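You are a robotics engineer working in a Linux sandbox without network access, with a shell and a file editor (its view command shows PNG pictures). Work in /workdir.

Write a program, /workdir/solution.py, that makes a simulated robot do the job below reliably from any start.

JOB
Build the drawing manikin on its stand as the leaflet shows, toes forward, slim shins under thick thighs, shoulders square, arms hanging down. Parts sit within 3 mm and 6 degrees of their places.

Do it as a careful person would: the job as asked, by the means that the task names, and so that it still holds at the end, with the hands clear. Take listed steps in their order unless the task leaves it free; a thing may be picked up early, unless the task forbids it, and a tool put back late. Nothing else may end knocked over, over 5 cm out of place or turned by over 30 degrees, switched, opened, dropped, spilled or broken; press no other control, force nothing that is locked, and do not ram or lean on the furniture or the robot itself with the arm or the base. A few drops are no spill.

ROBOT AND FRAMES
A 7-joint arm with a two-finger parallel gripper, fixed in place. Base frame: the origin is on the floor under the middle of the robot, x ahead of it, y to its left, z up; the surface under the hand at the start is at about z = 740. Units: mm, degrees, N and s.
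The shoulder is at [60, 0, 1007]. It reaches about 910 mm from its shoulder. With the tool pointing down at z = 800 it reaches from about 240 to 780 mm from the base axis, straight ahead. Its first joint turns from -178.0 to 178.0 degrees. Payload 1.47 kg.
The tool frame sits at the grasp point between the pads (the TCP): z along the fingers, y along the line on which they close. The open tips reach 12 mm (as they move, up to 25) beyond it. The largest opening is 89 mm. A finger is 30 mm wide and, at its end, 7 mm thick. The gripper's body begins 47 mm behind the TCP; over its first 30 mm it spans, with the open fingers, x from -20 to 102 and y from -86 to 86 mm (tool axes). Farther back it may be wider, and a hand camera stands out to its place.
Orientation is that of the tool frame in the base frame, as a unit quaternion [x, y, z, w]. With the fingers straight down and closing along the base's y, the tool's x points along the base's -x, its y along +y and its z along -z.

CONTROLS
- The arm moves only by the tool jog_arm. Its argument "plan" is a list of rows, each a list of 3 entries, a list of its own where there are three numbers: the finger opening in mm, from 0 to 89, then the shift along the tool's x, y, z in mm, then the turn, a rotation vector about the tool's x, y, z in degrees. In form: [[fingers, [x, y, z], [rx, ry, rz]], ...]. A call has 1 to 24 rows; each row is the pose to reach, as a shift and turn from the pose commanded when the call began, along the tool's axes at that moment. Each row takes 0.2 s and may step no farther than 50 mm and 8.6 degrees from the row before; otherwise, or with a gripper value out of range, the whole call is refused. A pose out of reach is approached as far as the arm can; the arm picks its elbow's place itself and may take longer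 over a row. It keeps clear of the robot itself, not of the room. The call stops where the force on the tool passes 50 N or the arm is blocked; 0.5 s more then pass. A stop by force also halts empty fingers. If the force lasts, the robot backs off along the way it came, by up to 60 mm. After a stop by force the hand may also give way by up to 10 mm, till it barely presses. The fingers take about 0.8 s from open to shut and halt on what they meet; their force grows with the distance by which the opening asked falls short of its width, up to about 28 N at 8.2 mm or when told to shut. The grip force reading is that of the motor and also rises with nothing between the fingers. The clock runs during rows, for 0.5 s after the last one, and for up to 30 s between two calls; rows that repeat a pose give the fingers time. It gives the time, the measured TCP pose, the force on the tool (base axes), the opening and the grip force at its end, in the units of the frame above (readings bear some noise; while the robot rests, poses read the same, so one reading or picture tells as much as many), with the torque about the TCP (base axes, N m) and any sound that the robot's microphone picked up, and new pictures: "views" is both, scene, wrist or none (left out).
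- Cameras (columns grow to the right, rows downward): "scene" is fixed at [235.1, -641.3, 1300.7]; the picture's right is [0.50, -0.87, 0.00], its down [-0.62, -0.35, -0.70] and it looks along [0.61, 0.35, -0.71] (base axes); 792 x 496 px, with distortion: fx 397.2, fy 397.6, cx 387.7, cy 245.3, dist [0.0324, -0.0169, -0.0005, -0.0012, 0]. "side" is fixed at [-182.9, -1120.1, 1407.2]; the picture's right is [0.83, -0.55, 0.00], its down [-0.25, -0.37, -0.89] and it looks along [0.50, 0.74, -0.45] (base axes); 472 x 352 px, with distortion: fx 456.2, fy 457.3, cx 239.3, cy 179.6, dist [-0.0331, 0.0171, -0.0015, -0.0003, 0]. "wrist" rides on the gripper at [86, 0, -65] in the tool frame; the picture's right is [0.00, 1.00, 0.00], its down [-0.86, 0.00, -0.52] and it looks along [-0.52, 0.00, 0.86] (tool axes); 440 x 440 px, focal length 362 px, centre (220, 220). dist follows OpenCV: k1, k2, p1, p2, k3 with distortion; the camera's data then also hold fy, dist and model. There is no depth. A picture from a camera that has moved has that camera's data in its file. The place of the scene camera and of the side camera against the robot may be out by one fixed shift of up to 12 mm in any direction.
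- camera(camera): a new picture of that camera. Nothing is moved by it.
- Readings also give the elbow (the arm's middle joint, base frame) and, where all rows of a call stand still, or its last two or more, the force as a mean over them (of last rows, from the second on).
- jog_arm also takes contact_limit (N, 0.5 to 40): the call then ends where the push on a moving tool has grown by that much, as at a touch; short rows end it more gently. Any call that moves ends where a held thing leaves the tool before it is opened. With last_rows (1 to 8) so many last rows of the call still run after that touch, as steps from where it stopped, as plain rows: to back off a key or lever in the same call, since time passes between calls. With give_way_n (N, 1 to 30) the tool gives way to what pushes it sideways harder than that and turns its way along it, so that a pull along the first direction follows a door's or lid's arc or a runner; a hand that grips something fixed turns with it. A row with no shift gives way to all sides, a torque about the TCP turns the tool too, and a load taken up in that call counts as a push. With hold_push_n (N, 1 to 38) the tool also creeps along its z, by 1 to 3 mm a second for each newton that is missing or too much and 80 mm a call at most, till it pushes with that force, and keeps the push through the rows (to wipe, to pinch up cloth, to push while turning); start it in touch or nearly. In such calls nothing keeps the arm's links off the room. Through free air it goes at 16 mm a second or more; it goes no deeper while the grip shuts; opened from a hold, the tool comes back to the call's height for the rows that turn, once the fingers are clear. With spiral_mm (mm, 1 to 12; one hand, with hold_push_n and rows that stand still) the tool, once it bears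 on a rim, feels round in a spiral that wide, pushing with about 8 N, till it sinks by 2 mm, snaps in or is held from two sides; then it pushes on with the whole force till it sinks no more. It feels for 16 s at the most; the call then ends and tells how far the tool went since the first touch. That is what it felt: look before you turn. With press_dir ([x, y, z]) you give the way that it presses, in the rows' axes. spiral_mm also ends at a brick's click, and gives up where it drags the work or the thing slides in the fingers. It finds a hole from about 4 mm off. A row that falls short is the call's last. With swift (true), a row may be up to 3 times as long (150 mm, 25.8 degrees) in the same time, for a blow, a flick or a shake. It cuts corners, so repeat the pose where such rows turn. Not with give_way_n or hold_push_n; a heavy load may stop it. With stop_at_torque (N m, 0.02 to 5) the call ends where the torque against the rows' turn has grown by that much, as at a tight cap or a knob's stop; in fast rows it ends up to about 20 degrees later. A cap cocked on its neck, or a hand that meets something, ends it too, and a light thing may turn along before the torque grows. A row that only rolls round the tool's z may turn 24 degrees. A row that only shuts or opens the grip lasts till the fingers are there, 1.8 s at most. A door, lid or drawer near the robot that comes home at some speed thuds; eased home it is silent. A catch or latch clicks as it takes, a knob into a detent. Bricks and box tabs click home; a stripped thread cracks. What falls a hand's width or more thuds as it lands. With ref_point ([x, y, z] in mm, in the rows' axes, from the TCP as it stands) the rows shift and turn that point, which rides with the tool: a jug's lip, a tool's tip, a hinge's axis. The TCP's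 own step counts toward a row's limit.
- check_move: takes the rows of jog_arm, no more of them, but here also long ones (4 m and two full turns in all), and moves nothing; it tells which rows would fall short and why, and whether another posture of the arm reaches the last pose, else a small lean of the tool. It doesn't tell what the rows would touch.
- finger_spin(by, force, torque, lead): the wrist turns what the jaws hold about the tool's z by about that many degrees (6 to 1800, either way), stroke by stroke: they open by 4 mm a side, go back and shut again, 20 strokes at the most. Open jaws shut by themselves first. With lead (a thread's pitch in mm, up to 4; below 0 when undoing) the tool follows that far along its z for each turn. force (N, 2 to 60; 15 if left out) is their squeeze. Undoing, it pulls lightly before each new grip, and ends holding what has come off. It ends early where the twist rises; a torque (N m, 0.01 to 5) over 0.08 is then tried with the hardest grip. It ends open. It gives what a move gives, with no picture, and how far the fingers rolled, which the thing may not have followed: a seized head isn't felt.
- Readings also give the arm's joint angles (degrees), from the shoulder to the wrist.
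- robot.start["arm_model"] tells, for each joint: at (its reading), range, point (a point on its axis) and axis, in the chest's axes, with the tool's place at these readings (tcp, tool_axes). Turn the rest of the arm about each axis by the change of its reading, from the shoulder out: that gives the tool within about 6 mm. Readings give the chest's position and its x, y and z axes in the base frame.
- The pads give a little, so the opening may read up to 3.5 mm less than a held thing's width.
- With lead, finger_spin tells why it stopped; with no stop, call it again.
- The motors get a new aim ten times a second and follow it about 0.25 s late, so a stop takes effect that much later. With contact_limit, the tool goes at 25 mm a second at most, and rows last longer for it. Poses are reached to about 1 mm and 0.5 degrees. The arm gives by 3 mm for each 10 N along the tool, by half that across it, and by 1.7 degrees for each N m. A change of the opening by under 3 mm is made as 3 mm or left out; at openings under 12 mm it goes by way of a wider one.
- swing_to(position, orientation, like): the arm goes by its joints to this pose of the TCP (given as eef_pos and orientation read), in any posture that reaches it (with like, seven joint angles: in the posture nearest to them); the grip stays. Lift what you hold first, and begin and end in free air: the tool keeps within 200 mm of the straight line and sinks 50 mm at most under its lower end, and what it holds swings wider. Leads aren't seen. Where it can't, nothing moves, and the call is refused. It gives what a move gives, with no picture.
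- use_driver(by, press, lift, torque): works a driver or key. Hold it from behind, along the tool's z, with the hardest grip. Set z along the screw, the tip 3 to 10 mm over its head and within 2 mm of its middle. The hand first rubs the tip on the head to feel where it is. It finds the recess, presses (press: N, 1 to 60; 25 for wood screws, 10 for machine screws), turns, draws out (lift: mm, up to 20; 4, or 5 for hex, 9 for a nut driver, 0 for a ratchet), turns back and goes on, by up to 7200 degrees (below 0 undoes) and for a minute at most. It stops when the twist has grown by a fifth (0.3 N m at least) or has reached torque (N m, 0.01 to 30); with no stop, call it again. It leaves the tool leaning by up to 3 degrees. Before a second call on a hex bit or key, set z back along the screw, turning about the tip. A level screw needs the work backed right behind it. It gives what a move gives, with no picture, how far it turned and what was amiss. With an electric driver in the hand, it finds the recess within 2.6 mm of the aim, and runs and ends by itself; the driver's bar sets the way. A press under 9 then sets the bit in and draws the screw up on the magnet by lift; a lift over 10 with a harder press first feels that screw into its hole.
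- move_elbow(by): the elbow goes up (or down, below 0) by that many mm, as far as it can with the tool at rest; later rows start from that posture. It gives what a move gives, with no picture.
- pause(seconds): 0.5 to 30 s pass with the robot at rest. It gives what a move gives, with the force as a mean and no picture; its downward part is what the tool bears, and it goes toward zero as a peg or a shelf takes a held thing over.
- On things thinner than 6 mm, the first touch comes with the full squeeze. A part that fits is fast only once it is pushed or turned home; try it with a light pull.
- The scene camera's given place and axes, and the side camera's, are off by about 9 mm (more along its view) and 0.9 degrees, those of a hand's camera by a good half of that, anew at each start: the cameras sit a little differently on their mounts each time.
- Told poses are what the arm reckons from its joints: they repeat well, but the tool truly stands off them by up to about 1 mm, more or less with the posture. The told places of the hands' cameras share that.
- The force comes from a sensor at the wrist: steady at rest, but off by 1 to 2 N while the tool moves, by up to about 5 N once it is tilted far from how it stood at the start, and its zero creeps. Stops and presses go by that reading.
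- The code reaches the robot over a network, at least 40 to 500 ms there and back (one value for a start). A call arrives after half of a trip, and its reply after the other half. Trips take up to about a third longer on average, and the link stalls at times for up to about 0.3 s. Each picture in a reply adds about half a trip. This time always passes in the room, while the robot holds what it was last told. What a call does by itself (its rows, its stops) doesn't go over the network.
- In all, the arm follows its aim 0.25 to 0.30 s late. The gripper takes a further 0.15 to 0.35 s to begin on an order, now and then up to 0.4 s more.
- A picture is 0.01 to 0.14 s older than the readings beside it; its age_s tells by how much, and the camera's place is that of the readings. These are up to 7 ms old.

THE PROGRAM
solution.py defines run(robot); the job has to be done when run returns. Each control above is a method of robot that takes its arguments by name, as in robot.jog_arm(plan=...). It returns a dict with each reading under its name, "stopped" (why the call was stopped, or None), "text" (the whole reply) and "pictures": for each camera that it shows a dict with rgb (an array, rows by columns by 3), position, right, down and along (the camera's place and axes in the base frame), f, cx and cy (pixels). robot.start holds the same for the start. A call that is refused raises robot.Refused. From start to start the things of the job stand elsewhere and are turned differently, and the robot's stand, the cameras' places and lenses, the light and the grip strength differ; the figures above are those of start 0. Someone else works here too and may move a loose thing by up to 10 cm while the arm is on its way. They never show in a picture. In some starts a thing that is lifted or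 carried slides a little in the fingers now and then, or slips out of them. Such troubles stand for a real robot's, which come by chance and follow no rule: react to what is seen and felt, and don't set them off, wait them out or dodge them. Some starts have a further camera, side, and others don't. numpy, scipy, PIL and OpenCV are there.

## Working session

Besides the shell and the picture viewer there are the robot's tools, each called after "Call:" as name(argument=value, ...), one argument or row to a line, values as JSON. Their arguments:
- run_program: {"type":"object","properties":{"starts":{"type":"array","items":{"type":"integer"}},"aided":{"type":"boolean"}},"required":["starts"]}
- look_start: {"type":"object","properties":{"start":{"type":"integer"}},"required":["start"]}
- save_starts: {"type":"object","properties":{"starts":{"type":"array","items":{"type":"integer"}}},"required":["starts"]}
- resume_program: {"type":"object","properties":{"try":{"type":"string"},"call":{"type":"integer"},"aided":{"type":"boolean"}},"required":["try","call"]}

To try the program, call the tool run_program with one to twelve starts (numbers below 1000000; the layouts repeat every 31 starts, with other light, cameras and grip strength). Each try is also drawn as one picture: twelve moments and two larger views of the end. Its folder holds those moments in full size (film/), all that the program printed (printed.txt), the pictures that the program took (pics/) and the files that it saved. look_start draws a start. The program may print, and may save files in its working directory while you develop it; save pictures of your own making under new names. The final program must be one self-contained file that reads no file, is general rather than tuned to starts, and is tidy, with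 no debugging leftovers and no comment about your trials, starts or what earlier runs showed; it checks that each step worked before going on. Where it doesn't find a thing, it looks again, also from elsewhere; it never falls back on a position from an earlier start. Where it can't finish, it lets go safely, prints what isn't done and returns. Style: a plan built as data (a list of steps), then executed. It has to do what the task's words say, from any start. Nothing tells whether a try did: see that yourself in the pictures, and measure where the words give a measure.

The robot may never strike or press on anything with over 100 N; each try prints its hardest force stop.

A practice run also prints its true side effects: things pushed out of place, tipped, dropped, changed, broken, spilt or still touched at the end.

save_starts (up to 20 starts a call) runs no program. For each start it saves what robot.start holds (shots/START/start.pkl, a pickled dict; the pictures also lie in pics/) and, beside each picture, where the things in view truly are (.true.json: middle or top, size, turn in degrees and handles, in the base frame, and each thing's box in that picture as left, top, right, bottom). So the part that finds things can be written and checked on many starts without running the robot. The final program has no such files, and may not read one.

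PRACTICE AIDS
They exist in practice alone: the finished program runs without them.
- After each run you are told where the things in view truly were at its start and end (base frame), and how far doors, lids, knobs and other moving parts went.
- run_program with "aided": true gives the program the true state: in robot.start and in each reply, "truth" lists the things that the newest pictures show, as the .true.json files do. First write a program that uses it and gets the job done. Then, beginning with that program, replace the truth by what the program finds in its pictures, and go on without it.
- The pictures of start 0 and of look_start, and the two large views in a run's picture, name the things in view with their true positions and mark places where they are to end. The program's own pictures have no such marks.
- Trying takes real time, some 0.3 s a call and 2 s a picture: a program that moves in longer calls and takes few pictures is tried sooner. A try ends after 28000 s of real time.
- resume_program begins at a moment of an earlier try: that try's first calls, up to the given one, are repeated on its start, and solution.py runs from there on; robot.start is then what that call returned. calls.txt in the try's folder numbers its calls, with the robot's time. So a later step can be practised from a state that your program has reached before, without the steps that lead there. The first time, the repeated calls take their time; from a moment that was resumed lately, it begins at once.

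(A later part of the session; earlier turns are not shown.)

```bash
cd /workdir; for s in 0 2 5 6; do echo "=== $s"; grep -v "patch\|filled" runs/026_start$s/notes.txt | cut -c1-200 | tail -70; done
```

```text
=== 0
 479  29 take foot 70.18 7.50 [  -0.      9.     28.89 -127.28  127.28    0.  ] [-0.32  0.04  0.  ] 1.00 77.00
 487  29 width 19.70 [ 0.83 -0.48 -0.2 ]
 506  30 load foot [ 0.38  0.01 -0.16 -0.13  0.38 -0.34] 0.90 0.64 71.00
 513  31 load foot [ 0.45  0.08 -0.14  0.11  0.38 -0.49] 0.88 0.57 57.00
 519  32 load foot [ 0.58 -0.06 -0.19 -0.05  0.54 -0.14] 0.90 0.57 68.00
 519  32 sight 3 ((stand [ 0.  0.  0.  0. -0.  0.] 0.99 1007.00))
 519  32 pins [ 0.  0. 30.] 0
 530  32 peck [0. 0.] [-0.   -0.74 -0.81]
 541  32 peck [0. 0.] [-0.83 -0.12  0.  ]
 550  32 peck [1.5 0. ] [1.96 0.3  0.9 ]
 560  32 peck [-1.5  0. ] [-1.66  0.07 -0.9 ]
 570  32 peck [0.75 1.3 ] [0.95 0.98 1.1 ]
 580  32 peck [-0.75 -1.3 ] [-0.79 -0.57  0.  ]
 594  32 peck [-0.75  1.3 ] [-0.61  1.42 -6.2 ]
 606  32 seat 4 [-0.64  0.03  0.42 -0.23 -0.09 -0.  ]
 613  33 load foot [ 1.57 -0.18  0.27  0.11  7.47 -0.15] 0.92 0.00 64.00
 613  33 seated [-0.49 -2.31  1.05 -7.17 -0.25 -0.03]
 629  34 after right foot [-0.37  0.46  0.17 -0.53  0.33 -0.32] (0.69 0.70) 0.94 71.00
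 629  34 STEP left shin
 637  35 take shin 6.35 0 [   0.     -0.     60.96 -178.46   23.49    0.  ] [0.11 0.12 0.  ] 1.00 104.00
 645  35 width 21.60 [ 0.57 -0.4   0.04]
 658  36 load shin [-0.24 -0.06 -0.12  0.53  0.22  0.1 ] 0.90 -0.29 58.00
 663  37 load shin [-0.17 -0.04 -0.14  0.33  0.19  0.18] 0.91 0.14 57.00
 673  38 load shin [-0.2  -0.17  0.06  0.23  1.39 -0.08] 0.78 -0.13 32.00
 673  38 sight 3 ((stand [-0.  0.  0.  0.  0.  0.] 0.96 871.00))
 673  38 pins [ 0.  0. 14.] 0
 689  38 peck [0. 0.] [-0.6   0.23 -6.75]
 697  38 seat 4 [ 0.36  0.21 -0.16 -0.   -0.04  0.25]
 702  39 load shin [-0.34  0.04 -0.15  0.05  0.25 -0.05] 0.75 0.56 18.00
 702  39 seated [-0.61  0.29  0.08  0.23  1.11  0.22]
 711  40 after left shin [-0.32  0.19  0.15  0.03  0.13  0.11] (0.33 0.13) 1.00 29.00
 711  40 STEP right shin
 721  41 take shin 9.04 0 [ -0.     0.    60.96  23.49 178.46  -0.  ] [0.12 0.32 0.  ] 1.00 59.00
 729  41 width 21.90 [-0.31  0.03  0.03]
 743  42 load shin [-0.03 -0.    0.01  0.07  0.12 -0.01] 0.92 0.11 64.00
 751  43 load shin [ 0.01 -0.14 -0.08 -0.31  0.16  0.08] 0.94 -0.12 50.00
 758  44 load shin [-0.03 -0.08 -0.08 -0.14  0.28 -0.04] 0.83 -0.25 60.00
 758  44 sight 3 ((stand [-0.  0.  0.  0.  0.  0.] 0.98 1131.00))
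 758  44 pins [ 0.  0. 14.] 0
 769  44 peck [0. 0.] [-0.32 -0.39 -6.22]
 774  44 seat 4 [-0.8  -0.51  0.08 -0.06  0.33 -0.29]
 779  45 load shin [-0.03 -0.02 -0.03  0.01  0.04 -0.11] 0.75 0.54 17.00
 779  45 seated [-0.73 -0.65  0.14 -0.26  0.14 -0.22]
 789  46 after right shin [-0.24 -0.48  0.   -0.11  0.02 -0.72] (0.47 0.11) 0.99 76.00
 789  46 STEP left thigh
 799  47 take thigh 4.90 0 [ -0.    -0.    65.75 -46.59 173.87   0.  ] [-0.   -0.16  0.  ] 0.99 122.00
 807  47 width 28.10 [ 0.22 -0.21  0.15]
 822  48 load thigh [-0.3  -0.01  0.08 -0.17  0.18  0.09] 0.94 0.66 85.00
 827  49 load thigh [-0.3   0.03 -0.   -0.27  0.18  0.11] 0.80 0.70 85.00
 832  50 load thigh [-0.32  0.    0.02 -0.2   0.2   0.07] 0.79 0.70 76.00
 833  50 sight 3 ((left shin [-0.23  0.09  0.17 -0.24  0.15  0.17] 1.00 47.00))
 833  50 pins [ 0.15  0.41 14.17] 0
 844  50 peck [0. 0.] [-0.01  0.05 -6.38]
 852  50 seat 4 [-1.12 -0.6  -0.32  0.12  0.19 -0.28]
 862  51 load thigh [-0.13 -0.13  0.14  0.16  0.49  0.2 ] 0.60 0.74 42.00
 862  51 seated [-0.44 -1.33  0.06 -0.34  0.27 -0.42]
 888  52 after left thigh [ 0.19 -0.25  0.03  0.1  -0.18 -1.49] (0.32 0.20) 1.00 72.00
 888  52 STEP right thigh
 904  53 take thigh 12.48 0 [  -0.99   -3.69   65.25 -134.84 -103.47  -17.75] [ 0.01 -0.23  0.  ] 1.00 127.00
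 912  53 width 28.40 [ 0.22  0.15 -0.34]
 923  53 TROUBLE a move was refused: it found no way there; nothing moved
 934  54 load thigh [-0.05 -0.04  0.17  0.14  0.17  0.33] 0.43 0.32 83.00
 963  54 STEP overview
1077  68 stock [-6.2   0.52 -7.86 -0.81 -0.16  0.01] [ 441.56 -122.82  749.  ] [ 458.17 -175.58  749.      0.     -0.    -36.6 ] () (stand left foot right foot left shin right shin left thigh)
1077  68 STEP stand
1077  68 STEP right thigh
1113  69 take thigh 12.51 0 [  -3.31   -1.91   65.25 -168.77  -45.22  -22.22] [ 0.11 -0.02  0.  ] 1.00 126.00
1121  69 width 28.90 [0.34 0.81 0.55]
1131  69 TROUBLE a move was refused: it found no way there; nothing moved
1141  70 load thigh [ 0.17 -0.09  0.06 -0.52  0.27 -0.28] 0.47 0.21 85.00
=== 2
   0   0 STEP overview
 148  14 stock [-7.02  1.04 -0.06  0.09  0.11  0.3 ] [424.69 272.2  749.  ] [617.31 104.38 749.     0.     0.   154.51] () (stand)
 148  14 STEP stand
 149  14 turn 0
 149  14 STEP left foot
 189  15 take foot 37.23 7.50 [  -0.      9.     28.89 -127.28  127.28    0.  ] [0.2  0.14 0.  ] 1.00 81.00
 198  15 width 19.60 [ 0.01 -0.7  -0.2 ]
 217  16 load foot [ 2.   -0.08 -0.26  0.16  0.06  0.2 ] 0.81 0.67 67.00
 224  17 load foot [ 1.97 -0.26  0.02  0.32  0.27  0.66] 0.83 0.00 75.00
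 231  18 load foot [ 2.11 -0.15 -0.22  0.37  0.4   0.33] 0.89 0.60 88.00
 231  18 sight 3 ((stand [ 0. -0.  0.  0. -0. -0.] 1.00 953.00))
 231  18 pins [ 0.  0. 30.] 0
 241  18 peck [0. 0.] [ 0.31 -0.45  0.5 ]
 250  18 peck [0. 0.] [-0.63  0.02 -6.9 ]
 261  18 seat 4 [ 0.42 -0.71  0.6   0.03 -0.04 -0.39]
 265  19 load foot [ 1.8  -0.11 -0.11  0.3   0.34  0.36] 0.77 0.00 77.00
 265  19 seated [ 0.36 -0.39  0.48  0.08  0.02 -0.42]
 274  20 after left foot [ 0.24 -0.17  0.1  -0.14  0.03 -0.58] (0.26 0.60) 1.00 76.00
 274  20 STEP right foot
 283  21 take foot 38.18 7.50 [ -0.     9.    28.89 127.28 127.28  -0.  ] [0.26 0.56 0.  ] 1.00 64.00
 290  21 width 19.60 [ 0.45 -0.07  0.2 ]
 299  21 TROUBLE the foot slipped in the fingers
 301  21 STEP overview
 398  35 stock [-7.02  1.04 -0.06  0.09  0.11  0.3 ] [424.69 272.2  749.  ] [617.51 104.44 749.    -0.     0.   -25.22] () (stand left foot)
 398  35 STEP stand
 398  35 STEP right foot
 428  36 take foot 38.55 7.50 [ -0.     9.    28.89 127.28 127.28  -0.  ] [-0.05  0.26  0.  ] 1.00 64.00
 435  36 width 19.60 [ 0.38 -0.14  0.11]
 446  37 load foot [-0.41  0.1   0.21  0.13 -0.44  1.1 ] 0.96 0.55 28.00
 453  38 load foot [ 0.16 -0.01  0.25 -0.2  -3.88  0.16] 0.51 0.64 37.00
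 460  39 load foot [-0.39 -0.08  0.25 -0.46 -0.62 -0.87] 0.68 0.63 38.00
 460  39 sight 3 ((stand [-0.  0.  0. -0. -0. -0.] 0.97 952.00))
 460  39 pins [ 0.  0. 30.] 0
 470  39 peck [0. 0.] [ 0.65  0.39 -1.96]
 479  39 peck [0. 0.] [-0.22 -0.01 -6.36]
 490  39 seat 4 [ 0.53 -0.57 -0.06  0.05 -0.07 -0.08]
 496  40 load foot [ 4.47  0.14  3.87 -0.22 12.51  0.42] 0.72 0.00 25.00
 496  40 seated [ 0.6   7.29 -5.43 13.17  0.03 -1.44]
 512  41 load foot [-0.33  0.1   0.17  0.2  -0.61  1.28] 0.96 0.55 28.00
 520  42 load foot [ 0.3  -0.05  0.27 -0.12 -4.44  0.01] 0.49 0.64 39.00
 528  43 load foot [-0.33 -0.17  0.26 -0.73 -0.58 -1.77] 0.68 0.63 37.00
 528  43 sight 3 ((stand [-0. -0.  0.  0. -0.  0.] 0.96 951.00))
 528  43 pins [ 0.  0. 30.] 0
 539  43 peck [0. 0.] [ 0.65  0.03 -1.56]
 551  43 peck [0. 0.] [-0.75 -0.37 -6.26]
 564  43 seat 4 [-0.56 -0.41 -0.   -0.34  0.07 -0.21]
 570  44 load foot [ 11.2   -0.16   0.7    0.05 -12.76   0.5 ] 0.69 0.00 29.00
 570  44 seated [ -0.63   8.86   1.81 -12.51   1.08  -2.36]
 588  45 load foot [-0.42  0.13  0.19  0.22 -0.51  1.43] 0.96 0.55 28.00
 596  46 load foot [ 0.16  0.01  0.26 -0.24 -4.07  0.26] 0.51 0.64 37.00
 604  47 load foot [-0.42 -0.12  0.26 -0.67 -0.62 -1.37] 0.65 0.63 37.00
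 604  47 sight 3 ((stand [ 0.  0. -0. -0. -0.  0.] 0.96 947.00))
 604  47 pins [ 0.  0. 30.] 0
 615  47 peck [0. 0.] [ 0.05  0.04 -1.66]
 625  47 peck [0. 0.] [-0.3   0.   -6.36]
 636  47 seat 4 [-0.   -0.51  0.04 -0.02 -0.37 -0.06]
 641  48 load foot [ 5.58  0.41 -0.28 -0.12 33.4   0.51] 0.78 0.00 23.00
 641  48 seated [ 0.6  13.82 -2.52 33.99 -0.32 -2.06]
 652  48 TROUBLE the right foot does not go on its pin
 657  49 load foot [-0.27 -0.03  0.18 -0.39 -0.89 -0.42] 0.87 0.63 38.00
=== 5
 350  23 seat 4 [ 0.49  0.23  0.02 -0.02 -0.21  0.35]
 358  24 load foot [ 9.28 -0.2   1.12 -0.36 -9.34  1.41] 0.56 0.00 32.00
 358  24 seated [ 0.09  8.31  0.66 -8.91 -0.77 -0.56]
 377  25 load foot [-0.46 -0.08  0.16  0.26 -0.59 -0.39] 0.88 0.64 34.00
 384  26 load foot [-0.48  0.1   0.16 -0.01 -0.57  0.67] 0.85 0.64 41.00
 390  27 load foot [-0.51  0.11  0.18  0.19 -0.56  0.89] 0.82 0.57 40.00
 391  27 sight 3 ((stand [ 0.  0.  0.  0.  0. -0.] 0.93 1021.00))
 391  27 pins [ 0.  0. 30.] 0
 402  27 peck [0. 0.] [ 0.65 -0.23 -1.79]
 411  27 peck [0. 0.] [-0.31 -0.51 -0.19]
 420  27 peck [1.5 0. ] [1.35 0.46 1.41]
 431  27 peck [-1.5  0. ] [-1.24  0.05 -6.69]
 443  27 seat 4 [ 0.01 -0.17 -0.05 -0.25 -0.07  0.16]
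 450  28 load foot [  8.31   0.02   4.3    0.27 -14.41   1.16] 0.56 0.00 36.00
 450  28 seated [ -0.46   6.08  -1.63 -14.1   -0.09  -0.17]
 468  29 load foot [-0.5  -0.03  0.16  0.24 -0.68 -0.25] 0.94 0.64 36.00
 475  30 load foot [-0.51  0.06  0.15  0.   -0.69  0.35] 0.93 0.64 40.00
 481  31 load foot [-0.53  0.05  0.15  0.05 -0.68  0.26] 0.95 0.57 40.00
 481  31 sight 3 ((stand [0. 0. 0. 0. 0. 0.] 0.94 1019.00))
 481  31 pins [ 0.  0. 30.] 0
 492  31 peck [0. 0.] [ 0.4   0.44 -1.26]
 506  31 peck [0. 0.] [-0.41 -0.24 -7.1 ]
 518  31 seat 4 [-0.14 -0.05  0.05 -0.05  0.15  0.05]
 525  32 load foot [ 9.46 -0.    0.77  0.22 -9.25  1.84] 0.56 0.00 32.00
 525  32 seated [-0.53  8.12  0.99 -8.62  0.32 -1.53]
 538  32 TROUBLE the left foot does not go on its pin
 545  33 load foot [-0.49  0.1   0.16  0.3  -0.75  0.83] 0.86 0.64 42.00
 575  33 STEP overview
 672  47 stock [-0.52  4.32  7.35 -0.23 -0.03 -0.55] [377.78 389.48 749.  ] [374.27 453.86 749.    -0.     0.    87.14] () (stand)
 672  47 STEP stand
 673  47 turn 0
 673  47 STEP left foot
 701  48 take foot 37.25 7.50 [ -0.     9.    28.89 127.28 127.28  -0.  ] [-0.07 -0.15 -0.  ] 1.00 66.00
 709  48 width 19.80 [-0.3  -0.09  0.11]
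 722  49 load foot [-0.53 -0.07  0.18  0.53 -0.33 -0.07] 0.90 0.64 31.00
 728  50 load foot [-0.64  0.03  0.2   0.05 -0.32  0.4 ] 0.90 0.64 40.00
 732  51 load foot [-0.66  0.02  0.22  0.19 -0.29  0.49] 0.90 0.64 40.00
 733  51 sight 3 ((stand [ 0. -0.  0. -0. -0.  0.] 0.94 1018.00))
 733  51 pins [ 0.  0. 30.] 0
 743  51 peck [0. 0.] [ 0.77 -0.15 -2.02]
 752  51 peck [0. 0.] [-0.93 -0.06 -0.42]
 760  51 peck [1.5 0. ] [ 1.69 -0.34  1.38]
 769  51 peck [-1.5  0. ] [-1.04  0.24 -0.32]
 778  51 peck [0.75 1.3 ] [-0.26  0.67 -0.02]
 786  51 peck [-0.75 -1.3 ] [-0.43  0.06  0.18]
 796  51 peck [-0.75  1.3 ] [-0.66  0.55 -6.22]
 808  51 seat 4 [-0.39 -0.91 -0.21 -0.09  0.49  0.  ]
 815  52 load foot [10.13  0.04  0.5  -0.18 -9.64  1.71] 0.62 0.00 32.00
 815  52 seated [-0.56  8.05  1.17 -9.44  0.1  -1.17]
 834  53 load foot [-0.5  -0.09  0.16  0.41 -0.44 -0.39] 0.90 0.64 31.00
 840  54 load foot [-0.63  0.03  0.19  0.02 -0.38  0.32] 0.90 0.64 41.00
 846  55 load foot [-0.66  0.04  0.2   0.17 -0.35  0.43] 0.90 0.64 40.00
 846  55 sight 3 ((stand [ 0.  0. -0. -0.  0.  0.] 0.93 1020.00))
 846  55 pins [ 0.  0. 30.] 0
 858  55 peck [0. 0.] [ 0.33  0.15 -6.21]
 870  55 seat 4 [-0.1  -0.4  -0.22  0.1  -0.1  -0.05]
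 878  56 load foot [10.56  0.04 -0.39  0.25 -9.77  1.18] 0.69 0.00 32.00
 878  56 seated [-0.51  9.16  2.08 -9.32 -0.02 -0.8 ]
 897  57 load foot [-0.45 -0.1   0.16  0.24 -0.75 -0.58] 0.94 0.64 31.00
 903  58 load foot [-0.57  0.02  0.17  0.11 -0.65  0.09] 0.90 0.57 40.00
 908  59 load foot [-0.57  0.01  0.16  0.13 -0.65  0.01] 0.90 0.57 41.00
 908  59 sight 3 ((stand [ 0. -0.  0. -0.  0. -0.] 0.94 1022.00))
 908  59 pins [ 0.  0. 30.] 0
 918  59 peck [0. 0.] [ 0.44  0.09 -1.77]
 928  59 peck [0. 0.] [-0.91 -0.4  -5.87]
 940  59 seat 4 [-0.27 -0.3  -0.05 -0.1   0.1  -0.05]
 947  60 load foot [  9.94  -0.12   0.72  -0.02 -11.52  -0.15] 0.62 0.00 34.00
 947  60 seated [ -0.36   8.16   1.49 -10.85  -0.14   0.13]
 960  60 TROUBLE the left foot does not go on its pin
 965  61 load foot [-0.52  0.03  0.16  0.04 -0.79  0.12] 0.93 0.64 42.00
=== 6
 754  56 load foot [-0.5  -0.03  0.24 -0.24 -0.2  -0.06] 0.94 0.46 32.00
 758  57 load foot [-0.53  0.12  0.05  0.06  0.13  1.17] 1.00 0.14 24.00
 758  57 sight 3 ((stand [ 0.  0.  0. -0.  0. -0.] 0.96 931.00))
 758  57 pins [ 0.  0. 30.] 0
 767  57 peck [0. 0.] [ 0.3  -0.06 -1.25]
 778  57 peck [0. 0.] [-0.16 -0.36 -6.3 ]
 789  57 seat 4 [-0.23 -1.44  0.01 -0.36 -0.17 -0.14]
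 795  58 load foot [ 10.85   0.16   1.21   0.24 -12.73   0.59] 0.84 0.00 25.00
 795  58 seated [ -0.38   7.82   1.01 -13.22  -0.06   0.43]
 810  59 load foot [-0.47 -0.08  0.26 -0.28 -0.16 -0.52] 0.96 0.62 25.00
 816  60 load foot [-0.56 -0.02  0.25 -0.21 -0.12  0.12] 1.00 0.54 32.00
 821  61 load foot [-0.57  0.09  0.05 -0.05  0.18  1.21] 1.00 0.29 24.00
 821  61 sight 3 ((stand [ 0.  0.  0. -0.  0. -0.] 0.96 928.00))
 821  61 pins [ 0.  0. 30.] 0
 831  61 peck [0. 0.] [ 0.   -0.38 -1.85]
 842  61 peck [0. 0.] [ 0.23 -0.27 -5.95]
 854  61 seat 4 [-0.33 -1.34 -0.12 -0.21 -0.05  0.19]
 860  62 load foot [ 11.19  -0.16   0.58   0.23 -11.91   0.1 ] 0.73 0.00 26.00
 860  62 seated [ -0.74   8.31   1.37 -12.3    0.14   1.3 ]
 878  63 load foot [-0.53 -0.08  0.28 -0.34 -0.13 -0.38] 1.00 0.62 25.00
 883  64 load foot [-0.59 -0.01  0.26 -0.29 -0.09  0.1 ] 1.00 0.62 32.00
 887  65 load foot [-0.61  0.1   0.01 -0.04  0.3   1.13] 1.00 0.00 23.00
 888  65 sight 3 ((stand [ 0.  0.  0.  0. -0.  0.] 0.97 929.00))
 888  65 pins [ 0.  0. 30.] 0
 899  65 peck [0. 0.] [ 0.22  0.46 -1.91]
 910  65 peck [0. 0.] [-0.71  0.03 -6.91]
 921  65 seat 4 [ 0.05  0.04 -0.02  0.03 -0.14  0.28]
 927  66 load foot [ 12.33   0.13  -1.12   0.04 -10.89   0.72] 0.78 0.00 27.00
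 927  66 seated [ -0.24  11.12   2.97 -11.15  -0.15   0.69]
 940  66 TROUBLE the right foot does not go on its pin
 945  67 load foot [-0.61 -0.02  0.04 -0.27  0.07  0.8 ] 1.00 0.23 21.00
 969  67 STEP overview
1059  81 stock [ -4.76  -3.01 -10.17  -0.21   0.12  -0.51] [285.5  409.08 749.  ] [390.65 432.61 749.    -0.    -0.   -97.79] () (stand left foot)
1059  81 STEP stand
1059  81 STEP right foot
1088  82 take foot 38.41 7.50 [ -0.     9.    28.89 127.28 127.28  -0.  ] [ 0.12 -0.34  0.  ] 1.00 61.00
1095  82 width 19.50 [-0.39  0.07 -0.19]
1107  83 load foot [-0.03 -0.17  0.25 -0.49 -0.31 -0.94] 1.00 0.62 27.00
1112  84 load foot [-0.15 -0.06  0.24 -0.29 -0.23  0.02] 1.00 0.54 32.00
1116  85 load foot [-0.17  0.05 -0.01 -0.07  0.12  1.12] 1.00 0.00 22.00
1116  85 sight 3 ((stand [ 0. -0.  0. -0. -0. -0.] 0.96 934.00))
1116  85 pins [-0.  0. 30.] 0
1128  85 peck [0. 0.] [ 0.51  0.03 -5.99]
1139  85 seat 4 [-0.58 -0.29 -0.07 -0.17 -0.04  0.02]
1145  86 load foot [ 11.31  -0.03   0.66   0.26 -12.07   0.04] 0.84 0.00 25.00
1145  86 seated [ -0.71   8.92   1.4  -12.36   0.19   1.14]
1161  87 load foot [-0.09 -0.18  0.26 -0.43 -0.19 -1.07] 0.96 0.62 28.00
1165  88 load foot [-0.18 -0.    0.24 -0.25 -0.15  0.31] 0.97 0.62 33.00
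1169  89 load foot [-0.25  0.03  0.01 -0.02  0.17  0.85] 1.00 0.00 22.00
1170  89 sight 3 ((stand [ 0. -0.  0. -0. -0. -0.] 0.96 943.00))
1170  89 pins [-0.  0. 30.] 0
1179  89 peck [0. 0.] [ 0.47 -0.4  -1.51]
1187  89 peck [0. 0.] [-0.68  0.36 -6.91]
1200  89 seat 4 [ 0.31  0.07  0.01 -0.12  0.   -0.17]
1206  90 load foot [ 10.8   -0.04   1.     0.11 -11.47  -0.01] 0.84 0.00 25.00
1206  90 seated [  0.26   8.94   1.04 -11.76   0.09   0.72]
1222  91 load foot [-0.18 -0.12  0.25 -0.48 -0.08 -0.91] 0.96 0.62 28.00
1228  92 load foot [-0.21  0.03  0.24 -0.22 -0.11  0.51] 1.00 0.62 33.00
1233  93 load foot [-0.31  0.02  0.02  0.01  0.21  0.68] 0.95 0.00 22.00
1233  93 sight 3 ((stand [ 0.  0.  0. -0. -0. -0.] 0.96 940.00))
1233  93 pins [-0.  0. 30.] 0
1243  93 peck [0. 0.] [ 0.07 -0.14 -1.41]
1250  93 peck [0. 0.] [-0.62 -0.04 -0.3 ]
1258  93 peck [1.5 0. ] [ 1.52 -0.18  1.1 ]
1266  93 peck [-1.5  0. ] [-0.62 -0.04 -6.7 ]
1278  93 seat 4 [ 0.2  -1.03 -0.13  0.08 -0.52  0.06]
1284  94 load foot [ 11.26  -0.09   1.2    0.16 -12.31  -0.  ] 0.81 0.00 27.00
1284  94 seated [  0.06   8.21   0.91 -12.44  -0.43   0.71]
1296  94 TROUBLE the right foot does not go on its pin
1301  95 load foot [-0.29  0.03  0.07 -0.06  0.06  1.04] 0.95 0.07 22.00
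```

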